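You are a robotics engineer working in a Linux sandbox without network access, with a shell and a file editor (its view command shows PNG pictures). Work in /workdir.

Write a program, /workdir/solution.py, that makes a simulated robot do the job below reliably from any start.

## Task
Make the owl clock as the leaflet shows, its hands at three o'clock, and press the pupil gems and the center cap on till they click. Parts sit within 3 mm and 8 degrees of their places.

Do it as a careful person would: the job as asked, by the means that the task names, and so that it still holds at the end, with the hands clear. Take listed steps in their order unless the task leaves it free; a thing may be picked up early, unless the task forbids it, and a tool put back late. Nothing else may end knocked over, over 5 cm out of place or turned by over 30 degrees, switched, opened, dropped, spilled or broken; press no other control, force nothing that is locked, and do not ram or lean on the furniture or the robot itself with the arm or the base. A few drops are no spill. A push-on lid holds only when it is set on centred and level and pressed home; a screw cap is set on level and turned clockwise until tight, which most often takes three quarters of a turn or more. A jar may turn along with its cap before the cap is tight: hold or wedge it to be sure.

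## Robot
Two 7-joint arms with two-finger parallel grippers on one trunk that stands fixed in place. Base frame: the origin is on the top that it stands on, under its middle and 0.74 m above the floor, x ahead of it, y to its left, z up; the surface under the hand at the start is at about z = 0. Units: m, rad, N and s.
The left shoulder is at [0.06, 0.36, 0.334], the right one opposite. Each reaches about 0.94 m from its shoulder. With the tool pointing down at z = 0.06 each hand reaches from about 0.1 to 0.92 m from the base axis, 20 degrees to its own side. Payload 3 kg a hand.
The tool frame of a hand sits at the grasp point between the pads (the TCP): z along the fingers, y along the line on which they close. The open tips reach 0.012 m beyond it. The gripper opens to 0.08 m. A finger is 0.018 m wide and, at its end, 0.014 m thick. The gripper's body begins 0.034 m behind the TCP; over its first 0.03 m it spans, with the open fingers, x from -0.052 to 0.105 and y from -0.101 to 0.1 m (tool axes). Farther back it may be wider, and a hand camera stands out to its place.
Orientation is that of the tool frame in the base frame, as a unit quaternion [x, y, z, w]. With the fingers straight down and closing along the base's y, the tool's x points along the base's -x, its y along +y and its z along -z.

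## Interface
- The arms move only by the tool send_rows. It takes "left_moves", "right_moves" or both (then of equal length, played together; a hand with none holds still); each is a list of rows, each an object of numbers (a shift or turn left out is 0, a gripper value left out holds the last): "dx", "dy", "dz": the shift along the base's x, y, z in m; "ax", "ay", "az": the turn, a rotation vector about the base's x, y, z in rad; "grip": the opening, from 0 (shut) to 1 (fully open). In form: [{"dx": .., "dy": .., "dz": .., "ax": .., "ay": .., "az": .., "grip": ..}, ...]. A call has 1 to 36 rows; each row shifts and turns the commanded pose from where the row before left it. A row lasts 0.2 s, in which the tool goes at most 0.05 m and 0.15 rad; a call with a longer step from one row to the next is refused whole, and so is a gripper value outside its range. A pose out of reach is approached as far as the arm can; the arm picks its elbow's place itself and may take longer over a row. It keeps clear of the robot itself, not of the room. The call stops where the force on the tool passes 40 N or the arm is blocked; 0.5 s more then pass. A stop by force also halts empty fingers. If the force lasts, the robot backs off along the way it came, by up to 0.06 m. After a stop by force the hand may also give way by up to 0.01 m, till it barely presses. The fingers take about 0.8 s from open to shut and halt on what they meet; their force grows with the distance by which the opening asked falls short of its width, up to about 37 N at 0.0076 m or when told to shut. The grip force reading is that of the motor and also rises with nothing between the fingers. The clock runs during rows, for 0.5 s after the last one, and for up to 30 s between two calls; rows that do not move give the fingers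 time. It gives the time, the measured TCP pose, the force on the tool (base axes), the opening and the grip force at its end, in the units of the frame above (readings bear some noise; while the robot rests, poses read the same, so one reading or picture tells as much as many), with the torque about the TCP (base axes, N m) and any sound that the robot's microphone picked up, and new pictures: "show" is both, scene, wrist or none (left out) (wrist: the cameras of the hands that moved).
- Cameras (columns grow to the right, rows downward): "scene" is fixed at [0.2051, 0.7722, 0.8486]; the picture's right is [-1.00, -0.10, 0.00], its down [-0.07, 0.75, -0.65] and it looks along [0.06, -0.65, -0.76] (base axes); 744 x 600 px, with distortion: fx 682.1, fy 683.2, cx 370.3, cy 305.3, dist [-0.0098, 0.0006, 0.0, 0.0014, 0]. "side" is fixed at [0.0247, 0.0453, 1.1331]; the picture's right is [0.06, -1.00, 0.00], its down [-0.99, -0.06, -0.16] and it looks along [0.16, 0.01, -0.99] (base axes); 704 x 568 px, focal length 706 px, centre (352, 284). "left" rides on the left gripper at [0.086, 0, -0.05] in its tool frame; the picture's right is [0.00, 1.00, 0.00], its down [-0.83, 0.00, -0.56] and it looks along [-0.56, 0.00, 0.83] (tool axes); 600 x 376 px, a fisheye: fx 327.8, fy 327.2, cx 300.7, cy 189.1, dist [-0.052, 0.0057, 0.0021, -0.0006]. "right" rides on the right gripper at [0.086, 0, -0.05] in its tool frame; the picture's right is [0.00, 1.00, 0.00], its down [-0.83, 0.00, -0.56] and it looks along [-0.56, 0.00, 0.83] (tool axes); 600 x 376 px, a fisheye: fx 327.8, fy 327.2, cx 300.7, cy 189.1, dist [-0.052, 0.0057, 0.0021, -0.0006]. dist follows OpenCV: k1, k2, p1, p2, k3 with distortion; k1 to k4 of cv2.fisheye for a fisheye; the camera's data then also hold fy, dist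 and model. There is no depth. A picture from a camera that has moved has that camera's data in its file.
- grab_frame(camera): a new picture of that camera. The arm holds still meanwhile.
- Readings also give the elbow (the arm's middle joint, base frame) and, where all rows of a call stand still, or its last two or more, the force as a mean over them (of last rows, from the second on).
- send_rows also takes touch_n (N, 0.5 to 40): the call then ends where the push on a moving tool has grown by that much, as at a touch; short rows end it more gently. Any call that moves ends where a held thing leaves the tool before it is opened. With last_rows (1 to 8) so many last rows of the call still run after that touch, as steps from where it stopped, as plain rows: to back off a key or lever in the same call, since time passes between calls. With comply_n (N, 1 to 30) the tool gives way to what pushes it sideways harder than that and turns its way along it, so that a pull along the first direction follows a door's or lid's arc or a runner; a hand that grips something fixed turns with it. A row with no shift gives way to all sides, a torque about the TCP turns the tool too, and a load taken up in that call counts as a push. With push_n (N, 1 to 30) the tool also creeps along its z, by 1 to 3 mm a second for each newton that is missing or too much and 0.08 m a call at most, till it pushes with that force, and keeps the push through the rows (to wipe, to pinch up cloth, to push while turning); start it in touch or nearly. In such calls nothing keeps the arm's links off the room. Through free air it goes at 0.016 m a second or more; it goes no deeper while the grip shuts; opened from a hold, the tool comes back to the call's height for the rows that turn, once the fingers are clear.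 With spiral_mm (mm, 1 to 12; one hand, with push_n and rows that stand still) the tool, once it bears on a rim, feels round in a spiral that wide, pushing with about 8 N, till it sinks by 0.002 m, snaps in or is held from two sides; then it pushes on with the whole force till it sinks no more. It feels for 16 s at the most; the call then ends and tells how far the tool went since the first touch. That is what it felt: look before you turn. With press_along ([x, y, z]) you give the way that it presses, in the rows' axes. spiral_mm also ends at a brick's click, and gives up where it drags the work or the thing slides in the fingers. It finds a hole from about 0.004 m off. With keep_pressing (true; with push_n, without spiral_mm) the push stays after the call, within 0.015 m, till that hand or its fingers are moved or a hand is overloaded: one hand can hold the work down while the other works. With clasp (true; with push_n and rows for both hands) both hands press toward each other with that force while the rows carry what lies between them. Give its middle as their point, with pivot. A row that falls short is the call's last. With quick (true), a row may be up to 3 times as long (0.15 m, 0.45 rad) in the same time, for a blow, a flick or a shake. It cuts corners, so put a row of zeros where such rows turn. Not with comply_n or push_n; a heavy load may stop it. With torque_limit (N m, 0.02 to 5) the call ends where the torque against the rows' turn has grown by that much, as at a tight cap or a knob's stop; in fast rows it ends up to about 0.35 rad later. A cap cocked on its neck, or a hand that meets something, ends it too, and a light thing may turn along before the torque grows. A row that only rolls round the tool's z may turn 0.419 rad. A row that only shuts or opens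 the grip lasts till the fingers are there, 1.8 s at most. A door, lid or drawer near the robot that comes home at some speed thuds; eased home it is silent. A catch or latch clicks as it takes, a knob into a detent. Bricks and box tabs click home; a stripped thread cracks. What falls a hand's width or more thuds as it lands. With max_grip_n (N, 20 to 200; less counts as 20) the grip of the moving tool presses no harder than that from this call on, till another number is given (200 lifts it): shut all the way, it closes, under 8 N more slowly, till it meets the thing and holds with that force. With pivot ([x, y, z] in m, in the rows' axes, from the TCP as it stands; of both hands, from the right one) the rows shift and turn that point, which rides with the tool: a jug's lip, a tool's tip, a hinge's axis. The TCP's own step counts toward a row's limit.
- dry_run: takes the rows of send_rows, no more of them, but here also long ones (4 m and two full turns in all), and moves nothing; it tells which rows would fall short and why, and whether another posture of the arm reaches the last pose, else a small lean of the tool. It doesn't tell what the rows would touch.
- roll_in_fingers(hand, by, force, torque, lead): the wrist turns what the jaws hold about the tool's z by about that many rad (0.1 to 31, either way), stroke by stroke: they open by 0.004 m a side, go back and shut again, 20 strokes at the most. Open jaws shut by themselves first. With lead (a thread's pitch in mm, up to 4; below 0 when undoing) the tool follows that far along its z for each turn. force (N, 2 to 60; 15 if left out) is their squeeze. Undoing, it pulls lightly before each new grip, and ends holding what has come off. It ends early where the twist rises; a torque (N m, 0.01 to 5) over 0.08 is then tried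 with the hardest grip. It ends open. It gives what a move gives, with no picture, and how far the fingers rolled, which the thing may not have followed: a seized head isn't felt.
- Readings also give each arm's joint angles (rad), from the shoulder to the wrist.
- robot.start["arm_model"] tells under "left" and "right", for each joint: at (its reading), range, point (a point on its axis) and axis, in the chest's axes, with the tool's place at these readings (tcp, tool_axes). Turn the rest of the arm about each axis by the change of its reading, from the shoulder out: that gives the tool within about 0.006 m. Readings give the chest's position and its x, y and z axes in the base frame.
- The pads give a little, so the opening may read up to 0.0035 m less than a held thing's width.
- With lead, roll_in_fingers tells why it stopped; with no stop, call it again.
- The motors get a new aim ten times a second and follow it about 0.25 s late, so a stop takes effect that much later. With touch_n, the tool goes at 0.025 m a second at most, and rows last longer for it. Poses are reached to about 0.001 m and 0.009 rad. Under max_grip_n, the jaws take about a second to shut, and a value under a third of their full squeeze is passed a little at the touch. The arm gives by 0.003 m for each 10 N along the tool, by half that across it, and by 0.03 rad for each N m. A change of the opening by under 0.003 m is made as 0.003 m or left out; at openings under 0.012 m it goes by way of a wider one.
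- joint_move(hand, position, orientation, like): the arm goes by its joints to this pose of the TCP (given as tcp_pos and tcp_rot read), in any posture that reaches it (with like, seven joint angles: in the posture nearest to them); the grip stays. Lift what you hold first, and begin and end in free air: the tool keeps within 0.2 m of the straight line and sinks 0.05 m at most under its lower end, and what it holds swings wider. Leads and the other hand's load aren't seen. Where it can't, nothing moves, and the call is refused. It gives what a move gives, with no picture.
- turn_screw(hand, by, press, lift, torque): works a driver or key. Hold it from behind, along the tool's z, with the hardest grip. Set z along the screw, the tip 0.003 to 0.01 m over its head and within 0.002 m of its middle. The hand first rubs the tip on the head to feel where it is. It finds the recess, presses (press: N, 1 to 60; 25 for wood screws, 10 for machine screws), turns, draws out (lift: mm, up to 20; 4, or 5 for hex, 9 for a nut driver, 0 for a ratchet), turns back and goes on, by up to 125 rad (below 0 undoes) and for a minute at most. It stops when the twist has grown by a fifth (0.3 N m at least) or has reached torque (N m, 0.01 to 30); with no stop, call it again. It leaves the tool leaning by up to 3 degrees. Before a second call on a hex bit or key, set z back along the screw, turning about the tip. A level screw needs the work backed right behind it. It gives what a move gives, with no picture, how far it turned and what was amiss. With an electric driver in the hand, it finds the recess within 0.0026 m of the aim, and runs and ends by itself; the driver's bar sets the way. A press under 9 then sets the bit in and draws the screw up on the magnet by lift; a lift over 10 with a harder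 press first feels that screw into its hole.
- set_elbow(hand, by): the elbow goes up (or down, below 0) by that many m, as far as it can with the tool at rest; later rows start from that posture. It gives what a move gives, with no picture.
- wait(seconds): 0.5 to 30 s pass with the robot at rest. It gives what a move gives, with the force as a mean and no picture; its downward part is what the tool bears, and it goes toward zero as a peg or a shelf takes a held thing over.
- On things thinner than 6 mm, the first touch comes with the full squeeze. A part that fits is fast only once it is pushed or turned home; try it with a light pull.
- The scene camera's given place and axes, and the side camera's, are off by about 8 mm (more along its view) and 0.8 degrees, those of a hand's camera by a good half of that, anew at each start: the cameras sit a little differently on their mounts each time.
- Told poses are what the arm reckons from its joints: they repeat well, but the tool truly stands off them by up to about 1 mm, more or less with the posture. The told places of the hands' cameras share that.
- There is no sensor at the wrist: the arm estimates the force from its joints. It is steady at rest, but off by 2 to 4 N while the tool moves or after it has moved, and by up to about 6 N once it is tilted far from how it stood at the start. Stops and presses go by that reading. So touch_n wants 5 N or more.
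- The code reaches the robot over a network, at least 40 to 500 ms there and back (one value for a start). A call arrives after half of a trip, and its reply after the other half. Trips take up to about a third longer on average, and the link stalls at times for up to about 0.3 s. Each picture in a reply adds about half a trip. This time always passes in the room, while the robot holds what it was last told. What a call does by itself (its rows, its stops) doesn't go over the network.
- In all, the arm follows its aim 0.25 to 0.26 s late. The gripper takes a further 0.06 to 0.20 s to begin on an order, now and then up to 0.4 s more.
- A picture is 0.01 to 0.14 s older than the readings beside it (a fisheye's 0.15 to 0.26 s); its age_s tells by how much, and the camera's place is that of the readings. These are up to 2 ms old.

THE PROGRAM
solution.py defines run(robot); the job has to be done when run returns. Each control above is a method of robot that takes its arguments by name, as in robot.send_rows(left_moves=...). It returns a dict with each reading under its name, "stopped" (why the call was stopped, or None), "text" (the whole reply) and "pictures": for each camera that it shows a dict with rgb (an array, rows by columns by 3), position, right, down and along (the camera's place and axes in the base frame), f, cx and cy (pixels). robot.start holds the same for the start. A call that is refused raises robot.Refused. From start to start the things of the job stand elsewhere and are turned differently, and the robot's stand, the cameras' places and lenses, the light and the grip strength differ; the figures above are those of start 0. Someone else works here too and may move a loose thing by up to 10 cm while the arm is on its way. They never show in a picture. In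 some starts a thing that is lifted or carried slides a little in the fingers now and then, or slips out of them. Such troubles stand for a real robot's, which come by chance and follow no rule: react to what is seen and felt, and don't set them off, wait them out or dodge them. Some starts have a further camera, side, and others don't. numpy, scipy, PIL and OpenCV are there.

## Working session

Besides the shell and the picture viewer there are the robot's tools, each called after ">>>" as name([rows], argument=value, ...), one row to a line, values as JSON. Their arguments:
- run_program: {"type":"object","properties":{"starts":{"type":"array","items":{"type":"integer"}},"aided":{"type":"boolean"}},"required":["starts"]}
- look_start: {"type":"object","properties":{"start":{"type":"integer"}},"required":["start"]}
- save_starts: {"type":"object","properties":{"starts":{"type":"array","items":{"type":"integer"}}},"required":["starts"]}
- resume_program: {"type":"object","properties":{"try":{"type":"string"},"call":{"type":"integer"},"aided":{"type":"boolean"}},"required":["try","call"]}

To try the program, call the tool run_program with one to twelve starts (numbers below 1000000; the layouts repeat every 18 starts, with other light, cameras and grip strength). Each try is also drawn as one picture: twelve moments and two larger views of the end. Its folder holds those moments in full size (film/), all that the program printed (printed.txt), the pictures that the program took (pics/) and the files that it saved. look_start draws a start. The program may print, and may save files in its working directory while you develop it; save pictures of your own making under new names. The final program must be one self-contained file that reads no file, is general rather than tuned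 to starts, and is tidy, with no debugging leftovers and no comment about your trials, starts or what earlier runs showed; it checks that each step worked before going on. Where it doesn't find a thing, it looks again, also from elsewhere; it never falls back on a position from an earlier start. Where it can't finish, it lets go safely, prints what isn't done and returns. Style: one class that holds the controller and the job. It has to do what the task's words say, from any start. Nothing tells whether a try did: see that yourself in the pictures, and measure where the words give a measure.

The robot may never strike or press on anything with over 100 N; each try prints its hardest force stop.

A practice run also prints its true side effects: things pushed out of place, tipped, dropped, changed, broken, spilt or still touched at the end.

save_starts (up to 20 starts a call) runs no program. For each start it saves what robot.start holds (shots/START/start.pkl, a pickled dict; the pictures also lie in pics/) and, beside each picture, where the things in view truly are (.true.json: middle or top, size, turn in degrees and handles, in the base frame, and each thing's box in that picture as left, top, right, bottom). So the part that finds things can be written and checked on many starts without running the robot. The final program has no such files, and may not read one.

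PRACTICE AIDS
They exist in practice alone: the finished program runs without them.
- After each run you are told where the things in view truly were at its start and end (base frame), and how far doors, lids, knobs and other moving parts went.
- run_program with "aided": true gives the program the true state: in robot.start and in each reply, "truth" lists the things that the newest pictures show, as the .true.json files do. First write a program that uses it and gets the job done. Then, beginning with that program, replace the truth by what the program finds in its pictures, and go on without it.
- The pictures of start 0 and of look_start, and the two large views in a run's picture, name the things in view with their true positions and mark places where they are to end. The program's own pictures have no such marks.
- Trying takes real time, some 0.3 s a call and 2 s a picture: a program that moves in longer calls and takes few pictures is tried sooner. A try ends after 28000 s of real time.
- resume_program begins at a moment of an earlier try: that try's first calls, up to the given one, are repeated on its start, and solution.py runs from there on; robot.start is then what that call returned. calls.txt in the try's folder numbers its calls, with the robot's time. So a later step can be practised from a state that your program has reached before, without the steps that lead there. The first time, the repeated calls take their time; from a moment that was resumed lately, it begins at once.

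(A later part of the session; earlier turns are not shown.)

```bash
cd /workdir && cat src/85_job.py src/99_run.py
```

```text
    # ------------------------------------------------------------------ handling a part

    def approach(self, hand, goal, stride=0.02, touch=12):
        """Moves on till a touch, and makes up for part of what the tool stood off."""
        self.aim[hand] = self.moved(self.aim[hand], 0.6 * self.offset(self.aim[hand], self.tool(hand))[:3])
        return self.glide(hand, goal, stride, touch_n=touch)

    def push(self, hand, force, **options):
        self.send(hand, [{}] * 14, push_n=force, press_along=(-UP).tolist(), **options)

    def holding(self):
        return self.held is not None and abs(self.opening(self.active) + SQUEEZE - self.held.width) < 4 * MM

    def pick(self, part, grasp):
        """Takes the part, watching it on the way down, and lifts it; true if it is held as planned.

        A rough grip isn't shut all the way: a part that doesn't stay in it is then only turned, not shot away.
        """
        hand = grasp.hand
        if not self.reach(grasp):
            return False
        self.jaws(hand, grasp.width + 2 * JAW_GAP)
        planned, pictures = part.pose, []
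        back = UP - grasp.pose[:3, 1] * grasp.pose[2, 1]
        slack = FLAT if part.flat else ANY_WAY * [1, 1, 0.4, 0.15, 0.15, 1]
        for height in (0.06, 0.025, 0):
            goal = self.moved(part.pose @ np.linalg.inv(planned) @ grasp.pose, back * height)
            if not (self.approach(hand, goal) if pictures else self.glide(hand, goal)):
                self.failures.append((hand, grasp.pose))
                return False
            pictures.append(self.snap(hand))
            fit = self.fit_part(part, self.pose([*part.pose[:2, 3], planned[2, 3]], planned[:3, :3]), pictures, slack, (12, 6, 3, 2))
            if fit.shares[-1] < (0.5 if part.flat else 0.35) and height:
                return False
            part.pose = fit.pose
        steady = slack * [1, 1, 0.01 if part.flat else 1, 3, 3, 1]
        before = self.fit_part(part, part.pose, pictures[-1:], steady, (4, 2))
        self.jaws(hand, 0 if grasp.true else grasp.width - 6 * MM)
        picture = self.snap(hand)
        if picture.opening < (4 * MM if grasp.true else grasp.width - 4.5 * MM):
            self.let_go(hand, grasp.width)
            return False
        inward = np.linalg.inv(picture.tool)
        self.held, part.width, part.hold = part, picture.opening + SQUEEZE, inward @ part.pose if part.flat else grasp.hold
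        after = self.fit_part(part, picture.tool @ part.hold, [picture], steady, (8, 5, 3, 2))
        if min(before.support, after.support) > 0.4:
            part.hold = inward @ self.moved(after.pose, part.pose[:3, 3] - before.pose[:3, 3])
        part.sight = inward @ self.fit_part(part, after.pose, [picture], SLIDE, (3, 2), picture.tool[:3, :3]).pose
        self.glide(hand, self.moved(self.aim[hand], back * 0.03), 0.01)
        self.rise(hand)
        return self.holding() and abs(part.width - grasp.width) < 3 * MM

    def let_go(self, hand, width):
        """Stops bearing down, opens the fingers a little from this width and lifts them clear."""
        if self.held:
            self.held.pose, self.held = self.tool(hand) @ self.held.hold, None
        self.glide(hand, self.moved(self.aim[hand], UP * max(self.offset(self.aim[hand], self.tool(hand))[2], 0)))
        self.jaws(hand, width + 2 * JAW_GAP)
        self.glide(hand, self.moved(self.aim[hand], UP * 0.049), 0.025)

    def follow_hold(self, picture):
        """Measures whether the held part has slid in the fingers, and takes that into account; true if it has.

        Of a gem or the cap only two short edges show between the fingers, so both must have moved.
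        """
        part = self.held
        expected, axes = picture.tool @ part.sight, picture.tool[:3, :3]
        if part.kind.small:
            misses = self.fit_part(part, expected, [picture], SLIDE / 100, (4,), axes).misses
            if (misses < 2.5).sum() > 0.3 * len(misses):
                return False
        fit = self.fit_part(part, expected, [picture], SLIDE, (14, 8, 4, 2), axes)
        sight = np.linalg.inv(picture.tool) @ fit.pose
        ray = (part.sight[:3, 3] - LENS) / np.linalg.norm(part.sight[:3, 3] - LENS)
        slid = self.offset(self.moved(part.sight, part.sight[:3, :3] @ part.kind.middle), self.moved(sight, sight[:3, :3] @ part.kind.middle))
        plain = np.r_[slid[:3] - 0.65 * ray * (ray @ slid[:3]), slid[3:] * part.kind.area ** 0.5 * 0.4]
        if fit.support < 0.55 or np.linalg.norm(plain) < 0.9 * MM:
            return False
        part.hold, part.sight = sight @ np.linalg.inv(part.sight) @ part.hold, sight
        return True

    def lay(self, step):
        """Lays the held part down on a clear place of the board or, failing that, on whatever is under it."""
        hand, part = self.active, self.held
        for _ in range(5):
            ways = self.ways(hand, self.layings(part, part, step, self.clearings(part))) if self.holding() else []
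            if ways and self.reach(ways[0]) and self.holding():
                picture = self.snap(hand)
                if not self.follow_hold(picture) and self.glide(hand, self.moved(ways[0].pose, UP * 0.05), 0.02):
                    self.approach(hand, self.moved(ways[0].pose, UP * 0.01))
                    self.approach(hand, self.moved(ways[0].pose, -UP * 2 * MM), 0.003, 6)
                    if self.offset(ways[0].pose, self.tool(hand))[2] < 8 * MM:
                        break
                    self.failures.append((hand, ways[0].pose))
        else:
            if self.holding():
                self.approach(hand, self.moved(self.aim[hand], UP * (TIP - self.aim[hand][2, 3])), touch=8)
        self.let_go(hand, part.width)

    def put_on(self, step):
        """Sets the held part on its pegs, pushes it home and lets go; true if it went there."""
        hand, part = self.active, self.held
        for _ in range(1 if part.kind.small else 4):
            ways = self.ways(hand, self.seatings(part, part, step)) if self.holding() else []
            if ways and self.reach(ways[0]) and self.insert(step, np.linalg.inv(self.owl) @ ways[0].pose @ part.hold):
                self.let_go(hand, part.width)
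                return True
        return False

    def insert(self, step, seat):
        """Lines the held part up with a seat on the owl, by eye and if need be by feel, and pushes it down there."""
        hand, part, pictures = self.active, self.held, []
        entry = step.peg * MM - seat[2, 3]

        def tool(height):
            return self.moved(self.owl @ seat @ np.linalg.inv(part.hold), UP * height)

        def short():
            return self.offset(tool(0), self.tool(hand))[2]

        for height in (0.05, entry + 0.014):
            if not self.glide(hand, tool(height), 0.02) or not self.holding():
                return False
            pictures.append(self.snap(hand))
            if self.follow_hold(pictures[-1]) and part.kind.small:
                return False
            if not self.fit_owl(pictures, self.owl):
                self.find_owl()
                return False
        self.clicked = False
        for height in (entry + 0.007, entry + 0.002):
            if not self.approach(hand, tool(height)) and (self.state["stopped"] or not self.holding()):
                return False
        if self.approach(hand, tool(3.5 * MM), 0.003, 10):
            self.approach(hand, tool(-1.5 * MM), 0.0015, 10)
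        for again in (False, True):
            if again and self.holding() and short() > 4 * MM and not self.clicked:
                self.push(hand, PUSH_FORCE, spiral_mm=3.5)
            if self.holding() and not (self.clicked if step.click else short() < 2 * MM):
                self.push(hand, PRESS_FORCE if step.click and short() < 4.5 * MM else PUSH_FORCE)
        if self.holding() and (self.clicked or short() < 2.5 * MM):
            return True
        self.glide(hand, self.moved(self.aim[hand], UP * (entry + 0.015)), 0.015)
        return False

    def hover(self, place, headings):
        """Brings a hand over a place, fingers down and with one of these headings; its pose at that place, or None."""
        poses = self.stances(headings, 0)
        poses[:, :3, 3] = place
        options = [Record(pose=pose, cost=0.1 * (1 + pose[0, 0])) for pose in poses]
        ways = [way for hand in HANDS for way in self.ways(hand, options)]
        way = min(ways, key=lambda way: way.total + (way.hand != self.active), default=None)
        return way.pose if way and self.reach(way) else None

    def press(self, part, step):
        """Presses a part on its seat with the shut fingertips; true if it clicks or, pressed hard, stands as low as it should."""
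        pose = self.hover(self.placed(self.owl @ self.seat(step), UP * (part.kind.skin[:, 2].max() + TIP)), HEADINGS)
        if pose is None:
            return False
        hand = self.active
        self.jaws(hand, 0)
        self.approach(hand, self.moved(pose, UP * 8 * MM))
        self.approach(hand, self.moved(pose, -UP * 4 * MM), 0.003, 8)
        for force in (PUSH_FORCE, PRESS_FORCE, PRESS_FORCE + 5):
            if not self.clicked and self.offset(pose, self.tool(hand))[2] > -2 * MM:
                self.push(hand, force)
        home = abs(self.offset(pose, self.tool(hand))[2]) < 1.8 * MM
        self.glide(hand, self.moved(self.aim[hand], UP * 0.049), 0.025)
        return self.clicked or home

    def guide(self, place, headings, width, moves):
        """Grips an upright hub or shaft from above, takes it through these shifts and turns, and lets go."""
        pose = self.hover(place, headings)
        if pose is not None:
            self.jaws(self.active, width + 2 * JAW_GAP)
            if self.glide(self.active, self.moved(pose, UP * 0.035), 0.02) and self.approach(self.active, pose):
                self.jaws(self.active, 0)
                all(self.glide(self.active, self.moved(pose, shift, UP * turn), 0.005, touch_n=20) for shift, turn in moves)
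            self.let_go(self.active, width)

    def set_time(self):
        """Turns the clock hands that are on the shaft, by the flats of their hubs, till they point where they should."""
        stack = [part for step in STEPS for part in self.parts if part.step is step and not any(step.place[:2])]
        pointers, pictures = [part for part in stack if part.name in POINTERS], []
        for _ in range(10 * bool(pointers)):
            pictures = list(filter(None, [self.look(self.owl[:3, 3], 0.18, unlike=pictures, slant=0.15)]))
            if not pictures or not all([self.seated(part, part.step, pictures[0]) for part in pointers]):
                continue
            part = next((part for part in pointers if abs(part.askew) > 0.07), None)
            if part is None:
                break
            headings = self.heading(part.pose) + part.askew + HEADINGS[1::2]
            if part is not pointers[-1]:
                headings = headings[np.abs(np.cos(headings - self.heading(pointers[-1].pose) - pointers[-1].askew)) > 0.85]
            lift = UP * 1.5 * MM * (part is stack[-1])
            self.guide(self.placed(part.pose, UP * (3.3 * MM + TIP)), headings, 18 * MM, [(lift, 0), (lift, -np.clip(part.askew, -1, 1))])

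    def make_room(self, points):
        """Slides the owl by its shaft, if it overhangs these points, to where it leaves them and the loose parts free."""
        cell, corner = 2 * MM, self.owl[:2, 3] - 0.5
        gaps = cv2.distanceTransform(1 - self.plan_view(self.body[0][1], self.owl, cell, corner, (500, 500)), cv2.DIST_L2, 5) * cell

        def gap(points, shift):
            cells = np.clip((points[:, :2] - shift[:2] - corner) / cell, 0, 499).astype(int)
            return min(gaps[cells[:, 0], cells[:, 1]].min(), 0.025)

        skins = [self.placed(part.pose, part.kind.skin) for part in self.parts if not part.step]
        home = (self.placed(self.board.pose, OWL_HOME) - self.owl[:3, 3]) * [1, 1, 0]
        shift = max(home + self.solid(self.lattice(np.arange(-45, 20, 15), np.arange(-45, 50, 15)), 0),
                    key=lambda shift: 3 * gap(points, shift) + sum(gap(skin, shift) for skin in skins) - 0.1 * np.linalg.norm(shift - home))
        overhangs = gap(points, 0 * shift) < 0.012 and points[:, 2].min() < DIAL_TOP - WALL
        if not overhangs or np.linalg.norm(shift) < 0.012 or self.find_owl() is None:
            return False
        self.guide(self.placed(self.owl, UP * (20 * MM + TIP)), HEADINGS, 8 * MM, [(shift, 0)])
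        found = self.find_owl() is not None
        self.berth, self.doubted = self.owl[:3, 3], []
        return found

    # ------------------------------------------------------------------ the job

    def do_step(self, step):
        """Brings one part to its seat, by way of the board if need be; true once it is seen there."""
        near, detour = self.owl[:3, 3], 2.0
        for _ in range(20):
            if not self.loose(step.name):
                self.search(step.name, near)
            if not self.loose(step.name):
                return False
            goal = self.placed(self.owl, self.seat(step)[:3, 3])
            part = min(self.loose(step.name), key=lambda part: np.linalg.norm(part.pose[:3, 3] - goal))
            found = self.inspect(part)
            grasp = self.plan(part, step, detour) if found else None
            if grasp is None or grasp.total > AWKWARD:
                strayed = np.linalg.norm(self.owl[:2, 3] - self.berth[:2]) > 0.012
                if (found or strayed) and self.make_room(self.placed(part.pose, part.kind.skin)):
                    grasp = None
            if grasp and self.pick(part, grasp) and grasp.final and self.put_on(step):
                fast = not step.click or self.clicked or self.press(part, step) or self.press(part, step)
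                if fast and self.confirm(part, step):
                    return True
            elif self.held:
                self.lay(step)
                detour += 2
            near = part.pose[:3, 3]
        return False

    def unfinished(self):
        """The steps whose parts have not clicked, or that no view of the owl shows truly on their seats."""
        unseen, pictures = [part for part in self.parts if part.step], []
        for _ in range(4):
            if unseen:
                picture = self.look(unseen[0].pose[:3, 3], 0.2, unlike=pictures, slant=0.5)
                pictures += filter(None, [picture])
                unseen = [part for part in unseen if not self.seated(part, part.step, picture)]
        done = [part.step for part in self.parts
                if part.step and abs(part.askew) < 0.12 and all(part is not other for other in unseen)]
        return [step for step in STEPS if step not in done]

    def build(self):
        """Does the leaflet's steps in their order, checks the clock and takes the hands away."""
        if self.survey():
            for step in STEPS:
                if not self.do_step(step):
                    break
                self.set_time()
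        left = self.unfinished()
        print("Not done: " + ", ".join(step.name for step in left) if left else "The owl clock is made.")
        for hand in HANDS:
            self.park(hand)


def run(robot):
    OwlClock(robot).build()
```

```bash
cd /workdir && cat src/40_geom.py src/45_shape.py src/50_arm.py src/60_move.py
```

```text
    # ------------------------------------------------------------------ poses

    @staticmethod
    def pose(place=(0, 0, 0), axes=np.eye(3)):
        """The 4 x 4 pose with this origin and these axes."""
        pose = np.eye(4)
        pose[:3, :3], pose[:3, 3] = axes, place
        return pose

    @staticmethod
    def turn(x=0.0, y=0.0, z=0.0):
        return Rotation.from_rotvec([x, y, z]).as_matrix()

    @staticmethod
    def placed(pose, points):
        return np.asarray(points) @ pose[:3, :3].T + pose[:3, 3]

    @staticmethod
    def heading(pose):
        return np.arctan2(pose[1, 0], pose[0, 0])

    @staticmethod
    def lean(pose):
        return np.arccos(np.clip(pose[2, 2], -1, 1))

    def moved(self, pose, shift, turn=(0, 0, 0)):
        """The pose shifted along, and turned on the spot about, the base's axes."""
        return self.pose(pose[:3, 3] + shift, self.turn(*turn) @ pose[:3, :3])

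    def laid(self, pose, level):
        """The pose brought to a level, and to lie flat."""
        return self.pose([*pose[:2, 3], level], self.turn(z=self.heading(pose)))

    @staticmethod
    def offset(start, end):
        """The shift and the turn, in base axes, that lead from one pose to another."""
        return np.r_[end[:3, 3] - start[:3, 3], Rotation.from_matrix(end[:3, :3] @ start[:3, :3].T).as_rotvec()]

    # ------------------------------------------------------------------ shapes, built of convex solids

    @staticmethod
    def circle(radius, x=0.0, y=0.0, count=40):
        angle = np.arange(count) * 2 * np.pi / count
        return np.c_[np.cos(angle), np.sin(angle)] * radius + [x, y]

    @staticmethod
    def box(x0, x1, y0, y1):
        return np.array([[x0, y0], [x1, y0], [x1, y1], [x0, y1]], float)

    @staticmethod
    def solid(outline, *levels):
        """The corners, in metres, of an outline given in millimetres at these heights."""
        return np.vstack([np.c_[outline, np.full(len(outline), level)] for level in levels]) * MM

    @staticmethod
    def cloud(solids):
        """Points along the edges of these solids."""
        return np.vstack([np.linspace(corners, np.roll(corners, 1, 0), 1 + 70 // len(corners), False).reshape(-1, 3)
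                          for corners in solids])

    @staticmethod
    def lattice(*values):
        """Every combination of these values, one in a row."""
        return np.stack(np.meshgrid(*values, indexing="ij"), -1).reshape(-1, len(values))

    def plan_view(self, solids, pose, cell, corner, shape):
        """The cells of a grid (rows along x, columns along y) that these solids cover."""
        mask = np.zeros(shape, np.uint8)
        for solid in solids:
            cells = (self.placed(pose, solid)[:, 1::-1] - corner[::-1]) / cell
            cv2.fillConvexPoly(mask, cv2.convexHull(np.round(8 * cells).astype(np.int32)), 1, shift=3)
        return mask

    def fingers(self, opening):
        """Both fingers in the tool frame, each as a tip and a shank."""
        gap = opening / 2 / MM
        tip = np.vstack([self.solid(self.box(-9, 9, gap, gap + 12), 10), self.solid(self.box(-10, 10, gap, gap + 18), -10)])
        shank = np.vstack([self.solid(self.box(-10, 10, gap + 3, gap + 18), -10), self.solid(self.box(-11, 11, gap + 3, gap + 27), -45)])
        return [solid * [1, side, 1] for solid in (tip, shank) for side in (1, -1)]

    def owl_shape(self):
        """The body as layers of (look, solids), about the dial's middle, with x toward the head."""
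        circle, box, solid = self.circle, self.box, self.solid

        def peg(x, y, height):
            return np.vstack([solid(circle(2.9, x, y, 16), PLATE, height - 1.5), solid(circle(1.4, x, y, 16), height)])

        ear = np.vstack([[[143, 38], [120, 71]], circle(3, 157.4, 68.7, 12)])
        branch = np.vstack([circle(6, x, y, 16) for x in (-84.9, -71) for y in (53.9, -53.9)])
        plate = [circle([95.4, 91.8], 10, 0, 72), [[60, 70], [143, 71.5], [143, -71.5], [60, -70]], ear, ear * [1, -1], branch]
        ticks = [solid(box(45.1, 49.9, -half, half), 0) @ self.turn(z=hour * np.pi / 6)
                 for hour, half in enumerate([1.25, 0.75, 0.75] * 4)]
        pegs = [peg(78, 0, 8.3), peg(67, 0, 8.3)] + [
            peg(x, side * y, height) for side in (1, -1)
            for x, y, height in ((109.1, 34, 17.3), (35.9, 74.7, 8.3), (-8.1, 76.2, 8.3), (-73.2, 39, 8.3), (-73.2, 21, 8.3))]
        return [("dark", [solid(outline, PLATE - 9, PLATE) for outline in plate]), ("light", [solid(circle(52.1, count=72), 0)]),
                ("dark", ticks), ("light", pegs), ("dark", [solid(circle(5.9), 0, 0.8), peg(0, 0, 28)])]

    def part_shapes(self):
        """The kinds of part, each about the middle of its holes at its underside, as it lies on the owl.

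        A grip is a pair of opposite places on the part's side, in millimetres; a rough one only serves to move it about,
        as does the one across its faces. A small part has a blind hole; a sided one has another outline when upside down.
        """
        circle, solid = self.circle, self.solid

        def kind(look, solids, holes, grips, face=None, rough=(), round=False, small=False, sided=False):
            model = [(look, face or solids)]
            model += [("black" if small else "dark", [solid(circle(3.35, *at, 24), level) for at in holes])
                      for level in (-0.1, 9)[:2 - small]]
            cloud = self.cloud(face or solids)
            plan = self.plan_view(face or solids, np.eye(4), MM, (-0.06, -0.06), (120, 120))
            middle = np.r_[(np.argwhere(plan).mean(0) - 60) * MM, cloud[:, 2].mean()]
            walls = [[np.linspace([*place, 0.5], [*place, 8.5], 10) for place in grip] for grip in (*grips, *rough)]
            walls += [[np.linspace([0, -4, level], [0, 4, level], 10) for level in (0, 9)]] * (not small)
            return Record(look=look, solids=solids, model=model, cloud=cloud, skin=self.cloud(solids), middle=middle,
                          area=plan.sum() * MM ** 2, walls=np.array(walls) * MM, true_grips=len(grips),
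                          round=round, small=small, sided=sided)

        def across(radius):
            return [(place, -place) for place in circle(radius, count=16)[:8]]

        def clock_hand(look, root, tip):
            blade = [[5, root], [tip - 6, 3], [tip, 0], [tip - 6, -3], [5, -root]]
            return kind(look, [solid(circle(9), 0, 9), solid(blade, 0, 1.6)], [(0, 0)], across(8.6)[1::2],
                        rough=across(9.2)[::2], sided=True)

        def eye(look):
            return kind(look, [solid(circle(26), 0, 9)], [(0, 0)], across(26), [solid(circle(20), 9)], round=True)

        cos, sin = circle(1, count=64).T
        wing = np.c_[53.85 * cos - 4, sin * (15.8 + 4.7 * cos)]
        foot = [np.vstack([circle(4, x, y, 16) for x in (4, -5) for y in (14, -14)])] + [circle(6.3, -8.9, y, 24) for y in (-11.8, 0, 11.8)]
        askew = [((-3.1 + x, y), (-3.1 - x, -y)) for x, side in ((13.5, 5), (11.6, 15.4), (8.8, 17.5), (4.7, 18.6)) for y in (side, -side)]
        beak = [[16.25, 0], [9.5, 11.75], [1.6, 11.75], [-18.15, 0], [1.6, -11.75], [9.5, -11.75]]
        gem = np.vstack([solid(circle(radius), level) for radius, level in ((8.8, 0), (9.2, 8.7), (5, 13.1))])
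        cap = np.vstack([solid(circle(radius), level) for radius, level in ((7.8, 0), (7.8, 8.8), (7, 12.2), (4.8, 13.5), (2, 14.4))])
        return {
            "wing": kind("purple", [solid(wing, 0, 9)], [(22, 0), (-22, 0)], [((8, 16.45), (8, -16.45))],
                         rough=[((-16, 14.4), (-16, -14.4)), ((28, 15), (28, -15))]),
            "foot": kind("pink", [solid(outline, 0, 9) for outline in foot], [(0, 9), (0, -9)],
                         [((8, 0), (-15.2, 0)), ((-3, 18), (-3, -18))], rough=askew),
            "beak": kind("orange", [solid(beak, 0, 9)], [(5.5, 0), (-5.5, 0)],
                         [((5.5, 11.75), (5.5, -11.75))], rough=[((9.5, 11.75), (-3, -9)), ((9.5, -11.75), (-3, 9))]),
            "yellow eye": eye("yellow"), "teal eye": eye("teal"),
            "hour hand": clock_hand("red", 3.7, 30), "minute hand": clock_hand("blue", 3.2, 44),
            "cap": kind("gold", [cap], [(0, 0)], across(8), round=True, small=True, sided=True),
            "gem": kind("dark", [gem], [(0, 0)], across(9.2), round=True, small=True, sided=True),
        }

    # ------------------------------------------------------------------ the arms' geometry

    @staticmethod
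    def balls(start, end, count, radius, guard=0.0):
        """A row of balls: centre, radius, and the radius by which the robot keeps them off its arms' bases."""
        return [(*centre, radius, radius + guard) for centre in np.linspace(start, end, count)]

    @staticmethod
    def other(hand):
        return HANDS[hand == "left"]

    def arm_model(self, hand):
        """Joint axes of an arm, and balls that cover its links."""
        told = self.robot.start["arm_model"][hand]
        chest = np.array(self.robot.start["chest position"])
        point, axis = np.array(told["point"]) + chest, np.array(told["axis"])
        axis /= np.linalg.norm(axis, axis=1)[:, None]
        tool = self.pose(told["tcp"] + chest, Rotation.from_matrix(np.array(told["tool_axes"]).T).as_matrix())
        shoulder, upper, elbow, wrist = point[1:5]
        fore = axis[4] * np.sign(axis[4] @ (wrist - elbow))
        x, y = shoulder[:2]

        def on_tool(start, end, *size):
            return self.balls(*self.placed(tool, [start, end]), *size)

        links = {
            0: self.balls(shoulder - 0.062 * axis[1], shoulder + 0.062 * axis[1], 3, 0.07),
            2: self.balls(0.7 * shoulder + 0.3 * upper, upper, 4, 0.06)
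            + self.balls(elbow - 0.055 * axis[3], elbow + 0.055 * axis[3], 3, 0.058),
            4: self.balls(wrist - 0.35 * fore, wrist - 0.2 * fore, 3, 0.06)
            + self.balls(wrist - 0.13 * fore, wrist, 3, 0.045),
            5: self.balls(wrist - 0.07 * axis[5], wrist + 0.07 * axis[5], 3, 0.05, 0.008)
            + on_tool((0, 0, -0.215), (0, 0, -0.215), 1, 0.052),
            6: on_tool((0, 0, -0.17), (0, 0, -0.125), 2, 0.048) + on_tool((0, -0.07, -0.068), (0, 0.07, -0.068), 5, 0.036, 0.008)
            + on_tool((0.055, 0, -0.11), (0.092, 0, -0.06), 3, 0.024, -0.02),
        }
        base = (self.balls((x, y, 0.19), (x, y, 0.26), 2, 0.066) + self.balls((x, y, 0.06), (x - 0.08, y, 0.06), 2, 0.09)
                + self.balls((x, y, 0.13), (x, y, 0.13), 1, 0.082) + self.balls((x - 0.11, y - 0.05, 0), (x - 0.11, y + 0.05, 0), 2, 0.06))
        return Record(point=point, axis=axis, tool=tool, rest=np.array(told["at"]), range=np.array(told["range"]),
                      balls=np.vstack(list(links.values())), base=np.array(base),
                      link=np.concatenate([[joint] * len(balls) for joint, balls in links.items()]))

    def link_poses(self, hand, angles):
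        """How far each link has moved from its start, for many postures at once: turns and shifts."""
        arm = self.arms[hand]
        turn, shift, turns, shifts = np.tile(np.eye(3), (len(angles), 1, 1)), np.zeros((len(angles), 3)), [], []
        for joint in range(7):
            own = Rotation.from_rotvec((angles[:, joint] - arm.rest[joint])[:, None] * arm.axis[joint]).as_matrix()
            shift = shift + np.einsum("nij,nj->ni", turn, arm.point[joint] - own @ arm.point[joint])
            turn = turn @ own
            turns.append(turn)
            shifts.append(shift)
        return np.stack(turns, 1), np.stack(shifts, 1)

    def tool_at(self, hand, angles):
        turns, shifts = self.link_poses(hand, angles[None])
        return self.pose(shifts[0, 6], turns[0, 6]) @ self.arms[hand].tool

    def solve(self, hand, poses, angles, steps=40):
        """Joint angles for many tool poses, by damped steps from the given ones, and which of them arrive."""
        arm = self.arms[hand]
        low, high = arm.range[:, 0] + 0.05, arm.range[:, 1] - 0.05
        for _ in range(steps):
            turns, shifts = self.link_poses(hand, angles)
            tip = turns[:, 6] @ arm.tool[:3, 3] + shifts[:, 6]
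            twist = Rotation.from_matrix(poses[:, :3, :3] @ (turns[:, 6] @ arm.tool[:3, :3]).transpose(0, 2, 1))
            error = np.c_[poses[:, :3, 3] - tip, 0.3 * twist.as_rotvec()]
            axes = np.einsum("nkij,kj->nki", turns, arm.axis)
            levers = tip[:, None] - np.einsum("nkij,kj->nki", turns, arm.point) - shifts
            slope = np.concatenate([np.cross(axes, levers), 0.3 * axes], 2)
            pull = np.einsum("nki,ni->nk", slope, error)
            slope *= ~((angles <= low) & (pull < 0) | (angles >= high) & (pull > 0))[..., None]
            step = (slope @ np.linalg.solve(slope.transpose(0, 2, 1) @ slope + 3e-4 * np.eye(6), error[..., None]))[..., 0]
            angles = np.clip(angles + step / np.maximum(1, 2 * np.abs(step).max(1))[:, None], low, high)
        return angles, np.linalg.norm(error, axis=1) < MM

    def covering(self, hand, angles):
        """The balls that cover an arm for many postures."""
        arm = self.arms[hand]
        turns, shifts = self.link_poses(hand, angles)
        centres = np.einsum("nkij,kj->nki", turns[:, arm.link], arm.balls[:, :3]) + shifts[:, arm.link]
        return np.concatenate([centres, np.tile(arm.balls[:, 3:], (len(angles), 1, 1))], 2)

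    def clearance(self, hand, angles, idle=None, floor=-0.03):
        """The arm's distance from the robot, the leaflet, the walls and the level `floor`, for many postures."""
        def gap(these, those, guarded=True):
            apart = np.linalg.norm(these[:, :, None, :3] - those[..., None, :, :3], axis=-1)
            return (apart - these[:, :, None, 3 + guarded] - those[..., None, :, 3]).min((1, 2))

        arm, partner = self.arms[hand], self.other(hand)
        balls = self.covering(hand, angles).astype(np.float32)
        idle = self.joints(partner) if idle is None else idle
        mast = (self.balls((0, 0, 0.025), (0, 0, 0.025), 1, 0.05) + self.balls((0.05, 0, 0.088), (-0.08, 0, 0.088), 5, 0.028)
                + self.balls((0, 0, 0.12), (-0.13, 0, 0.83), 16, 0.026) + self.balls((-0.13, -0.08, 0.88), (-0.13, 0.08, 0.88), 3, 0.07))
        around = np.vstack([self.arms[partner].base, self.covering(partner, idle[None])[0]]).astype(np.float32)
        x, y, z, radius, _ = balls.transpose(2, 0, 1)
        leaflet = np.maximum(0.808 * (LEAFLET_FOOT - x) + 0.589 * z, np.maximum(self.leaflet[0] - y, y - self.leaflet[1]))
        walls = np.minimum(np.minimum(ROOM_DEPTH - x, y - self.wall), np.maximum(SHELF_FRONT - x, SHELF_BOTTOM - z))
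        room = np.minimum(np.minimum(leaflet, walls) + 0.015, z - floor) - radius
        return np.min([gap(balls[:, arm.link > 0], np.float32(mast), False), gap(balls[:, arm.link > 0], around),
                       gap(balls[:, arm.link >= 4], arm.base), gap(balls[:, arm.link >= 5], balls[:, arm.link <= 2]),
                       room[:, arm.link > 0].min(1)], 0)

    def rest_posture(self, hand):
        """The arm drawn up and turned away from the work, as far as the wall lets it."""
        for away, twist in ((-1.2, 0), (-1.2, 0.8), (-0.4, 0), (-0.15, 0), (0, 0)):
            angles = np.array([away, -0.6, twist, 2.6, 0.0, 1.14, -np.pi / 2])
            balls = self.covering(hand, angles[None])[0]
            if (balls[:, 1] - balls[:, 3]).min() > self.wall + 0.05:
                break
        return angles

    def strain(self, hand, angles):
        """How awkward postures are: twisted, near a joint's end, or near something; from CRAMPED on, too near."""
        arm = self.arms[hand]
        spare = np.minimum(angles - arm.range[:, 0], arm.range[:, 1] - angles)
        room = self.clearance(hand, angles, self.rest_posture(self.other(hand)))
        return (angles ** 2 @ [0.03, 0.05, 0.2, 0, 0.15, 0, 0.01] + 4 * np.maximum(0.25 - spare, 0).sum(1)
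                + 90 * np.maximum(0.045 - room, 0) + CRAMPED * (room < 0.015))

    def postures(self, hand, poses, seeds=8):
        """The easiest posture for each tool pose, and its strain: infinite where there is none."""
        arm = self.arms[hand]
        side = arm.axis[0, 2]
        bearing = np.arctan2(*(poses[:, :3, 3] - arm.point[0]).T[1::-1])
        roll = side * (bearing - np.arctan2(-poses[:, 0, 1], poses[:, 1, 1]))
        best, least = np.tile([0.0, 0.2, 0.0, 2.4, 0.0, 0.5, 0.0], (len(poses), 1)), np.full(len(poses), np.inf)
        best[:, 0], best[:, 6] = side * bearing, (roll + 1.25 * np.pi) % (2 * np.pi) - 1.25 * np.pi
        chosen = np.arange(len(poses))
        for widest in (1.3, 0.9):
            spread = np.tile(np.linspace(0, widest, seeds), len(chosen))[:, None] * [0.8, 0.4, 1, 0.2, 1.6, 0.4, 1.6]
            start = np.repeat(best[chosen], seeds, 0) + spread * self.random.normal(size=spread.shape)
            angles, arrived = self.solve(hand, np.repeat(poses[chosen], seeds, 0), np.clip(start, *arm.range.T))
            cost = np.where(arrived, self.strain(hand, angles), np.inf).reshape(-1, seeds)
            best[chosen], least[chosen] = angles[cost.argmin(1) + seeds * np.arange(len(chosen))], cost.min(1)
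            chosen = np.flatnonzero((least > 1.5) & (least < CRAMPED + AWKWARD))
            if least.min() < 0.7 or not len(chosen):
                break
        return best, np.where(least < CRAMPED, least, np.inf)

    # ------------------------------------------------------------------ moving

    def tool(self, hand):
        return self.pose(self.state[hand + "_tcp_pos"], Rotation.from_quat(self.state[hand + "_tcp_rot"]).as_matrix())

    def joints(self, hand):
        return np.array(self.state[hand + "_joint angles"])

    def opening(self, hand):
        return self.state[hand + "_opening"]

    def note(self, reply):
        """Keeps a call's readings, and whether a click was heard."""
        self.state = reply
        self.clicked |= any(sound in str(reply.get("heard")) for sound in ("snap", "click"))

    def rows(self, hand, goal, stride=0.04):
        """Rows that lead the commanded pose straight to the goal."""
        way = self.offset(self.aim[hand], goal)
        count = int(min(36, max(np.linalg.norm(way[:3]) / stride, np.linalg.norm(way[3:]) / 0.12) + 1))
        return [dict(zip(("dx", "dy", "dz", "ax", "ay", "az"), map(float, way / count)))] * count

    def send(self, hand, rows, goal=None, **options):
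        """Plays rows; true if they ran through and the tool stands at the goal."""
        self.note(self.robot.send_rows(**{hand + "_moves": rows}, **options))
        arrived = (goal is not None and not self.state["stopped"]
                   and np.linalg.norm(self.offset(self.tool(hand), goal) * [1, 1, 1, 0.1, 0.1, 0.1]) < 4 * MM)
        self.aim[hand] = goal if arrived else self.tool(hand)
        return arrived

    def glide(self, hand, goal, stride=0.04, **options):
        return self.send(hand, self.rows(hand, goal, stride), goal, **options)

    def jaws(self, hand, width, **options):
        self.send(hand, [{"grip": float(np.clip(width / FULL_OPENING, 0, 1))}], self.aim[hand], **options)

    def route(self, hand, goal):
        """Postures that lead the arm to the goal on clear straight lines in joint space; none if there is no way."""
        start = self.joints(hand)
        ends = np.array([start, goal])
        lifted = [self.moved(self.tool_at(hand, angles), shift) for angles in ends
                  for shift in ((0, 0, 0.06), (0.05, 0, 0.15), (0.12, 0, 0.1))]
        near = self.solve(hand, np.array(lifted), np.repeat(ends, 3, 0))[0]
        between = start + (goal - start) * self.random.uniform(0, 1, (150, 7)) + self.random.normal(0, 0.4, (150, 7)) - [0, 0.3, 0, 0.3, 0, 0, 0]
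        nodes = np.vstack([ends, near, np.clip(between, *(self.arms[hand].range + [0.1, -0.1]).T)])
        room = self.clearance(hand, nodes, floor=0.05)
        needed = min(0.03, room[0] - 0.004, room[1] - 0.004)
        nodes = nodes[room > needed]
        length = np.linalg.norm((nodes[:, None] - nodes) * [1, 1, 1, 1, 0.5, 0.5, 0.2], axis=2) + 0.5
        lowest = min(TRAVEL_HEIGHT, self.tool(hand)[2, 3], self.tool_at(hand, goal)[2, 3]) - 0.012
        for _ in range(300):
            distance, previous = shortest_path(length, indices=1, return_predecessors=True)
            if np.isinf(distance[0]):
                break
            path = [0]
            while path[-1] != 1:
                path.append(previous[path[-1]])
            for a, b in zip(path, path[1:]):
                line = np.linspace(nodes[a], nodes[b], int(12 * length[a, b]))
                turns, shifts = self.link_poses(hand, line)
                height = (turns[:, 6] @ self.arms[hand].tool[:3, 3] + shifts[:, 6])[:, 2]
                if self.clearance(hand, line, floor=0.05).min() < needed or height.min() < lowest:
                    length[a, b] = length[b, a] = np.inf
                    break
            else:
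                return list(nodes[path[1:]])
        return []

    def hop(self, hand, angles, halvings=2):
        """A short move by the joints or, where the robot refuses that, in halves and in the end by rows."""
        pose = self.tool_at(hand, angles)
        try:
            self.note(self.robot.joint_move(hand=hand, position=pose[:3, 3].tolist(), like=angles.tolist(),
                                            orientation=Rotation.from_matrix(pose[:3, :3]).as_quat().tolist()))
        except self.robot.Refused:
            if not halvings:
                return self.glide(hand, pose)
            return all(self.hop(hand, end, halvings - 1) for end in ((self.joints(hand) + angles) / 2, angles))
        self.aim[hand] = self.tool(hand) if self.state["stopped"] else pose
        return not self.state["stopped"]

    def swing(self, hand, goal):
        """Takes the arm to a posture through free air; false if it doesn't get there."""
        path = self.route(hand, goal) or self.route(hand, goal)
        for node in path:
            start = self.joints(hand)
            pieces = int(np.abs((node - start) * [1, 1, 1, 1, 0.7, 0.7, 0.2]).max() / 1.1) + 1
            if not all(self.hop(hand, angles) for angles in np.linspace(start, node, pieces + 1)[1:]):
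                return False
        return bool(path)

    def rise(self, hand):
        """Lifts the tool straight up to the height at which it travels."""
        if self.aim[hand][2, 3] < TRAVEL_HEIGHT - 0.005:
            self.glide(hand, self.moved(self.aim[hand], UP * (TRAVEL_HEIGHT - self.aim[hand][2, 3])), 0.025)

    def park(self, hand):
        self.rise(hand)
        if np.abs(self.joints(hand) - self.rest_posture(hand)).max() > 0.3:
            self.swing(hand, self.rest_posture(hand))

    def reach(self, way):
        """Brings an arm to the posture in which a way begins, with the other arm parked; remembers a failure."""
        self.park(self.other(way.hand))
        self.active = way.hand
        self.rise(way.hand)
        arrived = self.swing(way.hand, way.above)
        if not arrived and (self.held is None or self.holding()):
            self.failures.append((way.hand, way.pose))
        return arrived
```

```bash
cd /workdir && cat dev/log.py dev/dv.py dev/resume.py dev/brief.sh dev/ed.py; ls runs | tail -25
```

```text
import pickle,sys,copy,traceback,time
np.set_printoptions(precision=1,suppress=True,linewidth=200)
NM={'wing':'owl wing','foot':'owl foot','beak':'owl beak','yellow eye':'yellow eye disc','teal eye':'teal eye disc','gem':'pupil gem','hour hand':'hour hand','minute hand':'minute hand','cap':'center cap'}
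class Spy:
    def __init__(s,r,d): s.r=r; s.d=d; s.start=r.start; s.Refused=r.Refused; s.n=0
    def __getattr__(s,name):
        def call(**k):
            s.n+=1
            try: r=getattr(s.r,name)(**k)
            except s.r.Refused as e: s.d.log('REFUSED',name,str(e)[:60],'\n   from',s.d.joints(k['hand']).round(2).tolist() if 'hand' in k else '','to',np.round(k.get('like',0),2).tolist(),k.get('hand')); raise
            if r.get('truth'): s.d.truth=r['truth']
            if 'fall' in r.get('text','') and 'short' in r['text']: s.d.log('SHORT',r['text'][-200:].replace('\n',' / '))
            if r.get('stopped') or r.get('heard'): s.d.log('REPLY',name,(r.get('stopped') or '')[:90],r.get('heard') or '')
            return r
        return call
class Dev(OwlClock):
    def __init__(s,robot):
        s.f=open('log.txt','w'); s.dump=[]; s.truth=None; s.depth=0
        super().__init__(Spy(robot,s))
    def log(s,*a): print('%4.0f #%d'%(s.state['time_s'],s.robot.n)+' '*s.depth,*a,file=s.f,flush=True)
    def snap(s,hand):
        p=super().snap(hand); p.n=len(s.dump)
        q=copy.copy(p); q.rgb=np.round(p.rgb).astype(np.uint8); q.by=sys._getframe(1).f_code.co_name; q.truth=s.truth
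        q.state=dict(owl=s.owl,mount=copy.deepcopy(s.mount),gains=dict(s.gains),leaflet=s.leaflet,wall=s.wall,board=s.board,held=[i for i,x in enumerate(s.parts) if x is s.held],parts=[{k:(tuple(v) if isinstance(v,Step) else v) for k,v in vars(x).items() if k!='kind'} for x in s.parts])
        s.dump.append(q); return p
    def fit(s,model,pose,pictures,slack,*a,**k):
        f=super().fit(model,pose,pictures,slack,*a,**k); who=sys._getframe(1).f_code.co_name; up=sys._getframe(2).f_code.co_name
        if who!="fits":
            e=s.offset(pose,f.pose)
            if up in('pick','follow_hold'): e=np.r_[e[:3]@pictures[-1].tool[:3,:3],e[3:]@pictures[-1].tool[:3,:3]]
            s.log('fit',up,'owl' if model is s.body else model[0][0],[p.n for p in pictures],'s%.2f n%d'%(f.support,f.points),e[:3]*1e3,np.degrees(e[3:]))
        return f
    def send(s,hand,rows,goal=None,**k):
        ok=super().send(hand,rows,goal,**k)
        if not ok and goal is not None and not s.state['stopped']:
            s.log('FELL',hand,s.joints(hand).round(3).tolist(),s.joints(s.other(hand)).round(3).tolist(),'room %.0f'%(1e3*s.clearance(hand,s.joints(hand)[None])[0]),s.state['text'][:260].replace('\n',' / '))
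        if k or not ok or 'grip' in rows[0]:
            e=s.offset(goal,s.tool(hand)) if goal is not None else np.zeros(6)
            s.log('send',hand[0],ok,' '.join('%s=%s'%(a[:5],b) for a,b in k.items() if a!='press_along') or 'grip'*('grip' in rows[0]),'z%.1f'%(s.tool(hand)[2,3]*1e3),e[:3]*1e3,np.degrees(e[3:]),'F%s'%np.array(s.state[hand+'_ft_force']),'w%.1f'%(s.opening(hand)*1e3))
        return ok
def show(v):
    if isinstance(v,Record):
        if hasattr(v,'above'): return 'way(%s %s tot%.1f g%.1f w%.0f at%s z%s yaw%.0f)'%(v.hand,getattr(v,'final',''),v.total,getattr(v,'cost',0),getattr(v,'width',0)*1e3,(v.pose[:3,3]*1e3).round(),np.round(v.pose[:3,2],2).tolist(),np.degrees(OwlClock.heading(v.pose@np.diag([-1,1,-1,1]))))
        if hasattr(v,'name'): return '%s%s h%.0f l%.0f%s'%(v.name,v.pose[:3,3]*1e3,np.degrees(OwlClock.heading(v.pose)),np.degrees(OwlClock.lean(v.pose)),'' if v.flat else ' TILTED')
        if hasattr(v,'rgb'): return 'pic%d'%v.n
        if hasattr(v,'support'): return 'fit s%.2f %s'%(v.support,getattr(v,'flat',''))
    return str(v[0]) if isinstance(v,tuple) else str(v)[:40] if not isinstance(v,(np.ndarray,list)) else '..'
def wrap(name):
    base=getattr(OwlClock,name)
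    def f(s,*a,**k):
        s.depth+=1; r=base(s,*a,**k); s.depth-=1
        if not(name in('reach','look') and r or name=='follow_hold' and not r): s.log(name.upper(),*[show(x) for x in a[:1] if name!='recognise'],'->',show(r))
        if name=='calibrate': s.log('mount',s.mount[a[0]]*1e3)
        if name=='survey': s.log([show(p) for p in s.parts],s.leaflet)
        return r
    setattr(Dev,name,f)
for n in 'reach look find_owl calibrate survey search forget inspect plan pick lay put_on insert seated do_step recognise follow_hold drag press make_room guide set_time unfinished'.split():
    if hasattr(OwlClock,n): wrap(n)
def run(robot):
    d=Dev(robot)
    try: d.build()
    except Exception: traceback.print_exc(); d.log(traceback.format_exc())
    finally: pickle.dump(d.dump,open('dump.pkl','wb'))
# dev helpers on top of the production core
import sys,os; sys.path[:0]=['/workdir','/tmp']
os.system('cd /workdir; cat src/[0-8]*.py > /tmp/core.py')
from lib import *
from core import *
import core
np.set_printoptions(precision=2,suppress=True,linewidth=170)
class R: pass
def clock(s=1):
    r=R(); r.start=start(s); return OwlClock(r)
def load(run):
    S,T=pickle.load(open(f'/workdir/runs/{run}/shots.pkl','rb')); o=clock()
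    P=[]
    for s in S:
        p=o.picture(s['cam'],s['hand'],s['tool'],s['opening']); p.tag=s['tag']; p.truth=s['truth']; P.append(p)
    return o,P,T
def overlay(o,p,model,pose,k=3,crop=None,reach=2,blind=None,gam=0.8):
    b=o.blind(p) if blind is None else blind
    pts,n,e=o.edges(p,model,pose,reach,b); uv=o.project(p,pts)
    im=(255*(p.rgb/255)**gam).astype(np.uint8)
    if crop: 
        c=o.project(p,pose[:3,3]); M=np.array([[k,0,crop/2-k*c[0]],[0,k,crop/2-k*c[1]]]); size=(crop,crop)
    else: M=np.array([[k,0,0],[0,k,0]],float); size=(int(600*k),int(376*k))
    im=cv2.warpAffine(im,M,size,flags=cv2.INTER_CUBIC); bb=cv2.warpAffine(b,M,size)
    im[(cv2.dilate(bb,np.ones((3,3)))-bb)>0]=(0,120,255)
    for u,nn,ee in zip(uv,n,e):
        ok=abs(ee-u@nn)<1; x=M@[*u,1]
        if 0<=x[0]<size[0]-1 and 0<=x[1]<size[1]-1: im[int(x[1]):int(x[1])+2,int(x[0]):int(x[0])+2]=(0,255,0) if ok else (255,255,255)
    return im
def sheet(ims,n,name='/tmp/v/a.png'):
    ims=list(ims)
    while len(ims)%n: ims.append(ims[0]*0)
    save(name,np.vstack([np.hstack(ims[i:i+n]) for i in range(0,len(ims),n)]))
RUNS=['005_start1','007_start8','007_start6','007_start17','007_start10','007_start5']
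def dump(run):
    import glob
    d=glob.glob(f'/workdir/runs/{run}*')[0] if not run.startswith('/') else run
    class U(pickle.Unpickler):
        def find_class(s,m,n): return super().find_class(m,n)
    D=U(open(d+'/dump.pkl','rb')).load(); o=clock(int(d.split('start')[-1])%18)
    for p in D: p.rgb=p.rgb.astype(np.float32)
    return o,D
def restore(o,p):
    st=p.state; o.owl=st['owl']; o.mount=dict(st['mount']); o.gains=dict(st['gains']); o.leaflet=st['leaflet']; o.wall=st['wall']; o.board=st['board']
    o.parts=[Record(kind=o.kinds.get(x['name']),**x) for x in st['parts']]; o.held=o.parts[st['held'][0]] if st['held'] else None
    o.parts=[x for x in o.parts if x.kind]
    for x in o.parts: x.step=x.step and Step(*x.step)
def crop(o,p,x,k=4,size=300,gam=0.6):
    c=o.project(p,np.array(x)); M=np.array([[k,0,size/2-k*c[0]],[0,k,size/2-k*c[1]]])
    return cv2.warpAffine((255*(p.rgb/255)**gam).astype(np.uint8),M,(size,size),flags=cv2.INTER_CUBIC)
"""usage: resume.py RUN PICTURE [extra.py ...] -> solution.py that goes on from the state known at that picture (needs shots/START)"""
import sys,pickle,base64,os
sys.path.insert(0,'/workdir/dev')
from dv import *
run,k=sys.argv[1],int(sys.argv[2]); o,D=dump(run); n=int(run.split('start')[-1])
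st=pickle.load(open(f'/workdir/shots/{n}/start.pkl','rb')); st={a:st[a] for a in('arm_model','chest position')}
blob=base64.b64encode(pickle.dumps((st,D[k].state))).decode()
extra=''.join(open(f).read() for f in sys.argv[3:])
open('/tmp/x.py','w').write(open('/workdir/dev/log.py').read()+f'''
import base64
def resumed(robot,cls=None):
    st,S=pickle.loads(base64.b64decode("{blob}"))
    robot.start.update(st); o=(cls or Dev)(robot)
    o.owl=S['owl']; o.mount=S['mount']; o.gains=S['gains']; o.leaflet=S['leaflet']; o.wall=S['wall']; o.board=S['board']; o.berth=o.owl[:3,3]
    o.parts=[Record(kind=o.kinds[x['name']],**x) for x in S['parts']]; o.held=o.parts[S['held'][0]] if S['held'] else None
    for x in o.parts: x.step=x.step and STEPS[STEPS.index(Step(*x.step))]
    o.active=min(HANDS,key=lambda h:-np.abs(o.joints(h)-o.rest_posture(h)).max())
    return o
COUNT=12
def work(d):
    for step in [s for s in STEPS if all(p.step is not s for p in d.parts)][:COUNT]:
        if not d.do_step(step): break
        d.set_time()
def run(robot):
    d=resumed(robot)
    try: work(d)
    except Exception: traceback.print_exc(); d.log(traceback.format_exc())
    finally: pickle.dump(d.dump,open('dump.pkl','wb'))
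'''+extra)
os.system('cd /workdir; ./build.sh /tmp/x.py')
#!/bin/bash
# short view of a run's log
grep -E "SLIP|PLAN|PICK.*False|LAY|PUT_ON|INSERT.*False|SEATED.*False|DO_STEP.*False|REFUSED|REACH|SEARCH|FORGET|FIND_OWL|DRAG|PRESS|FOLLOW|spira|heard|snap|thud|FELL|MAKE_ROOM.*True|GUIDE|UNFIN|Error|INSPECT.*False|blocked|left the|40 N" $1/log.txt | sed -e 's/  */ /g' | cut -c1-${2:-170}
def sub(f,a,b):
    f='/workdir/src/'+f; s=open(f).read(); assert s.count(a)==1,(f,a,s.count(a)); open(f,'w').write(s.replace(a,b))
def func(f,name,new):
    """replace a whole method"""
    import re
    f='/workdir/src/'+f; s=open(f).read()
    m=re.search(r'(?ms)^    (@staticmethod\n    )?def %s\(.*?(?=^\n    (def |@|# ---)|\Z)'%name,s); assert m,name
    open(f,'w').write(s[:m.start()]+new.strip('\n')+'\n'+s[m.end():])
018_start29
018_start39
019_start26
020_start26
021_start100
021_start101
021_start102
021_start103
021_start104
021_start105
021_start106
021_start107
021_start108
023_start105
024_start105
025_start105
026_start109
026_start110
026_start111
026_start112
026_start113
026_start114
026_start115
026_start116
026_start117
```

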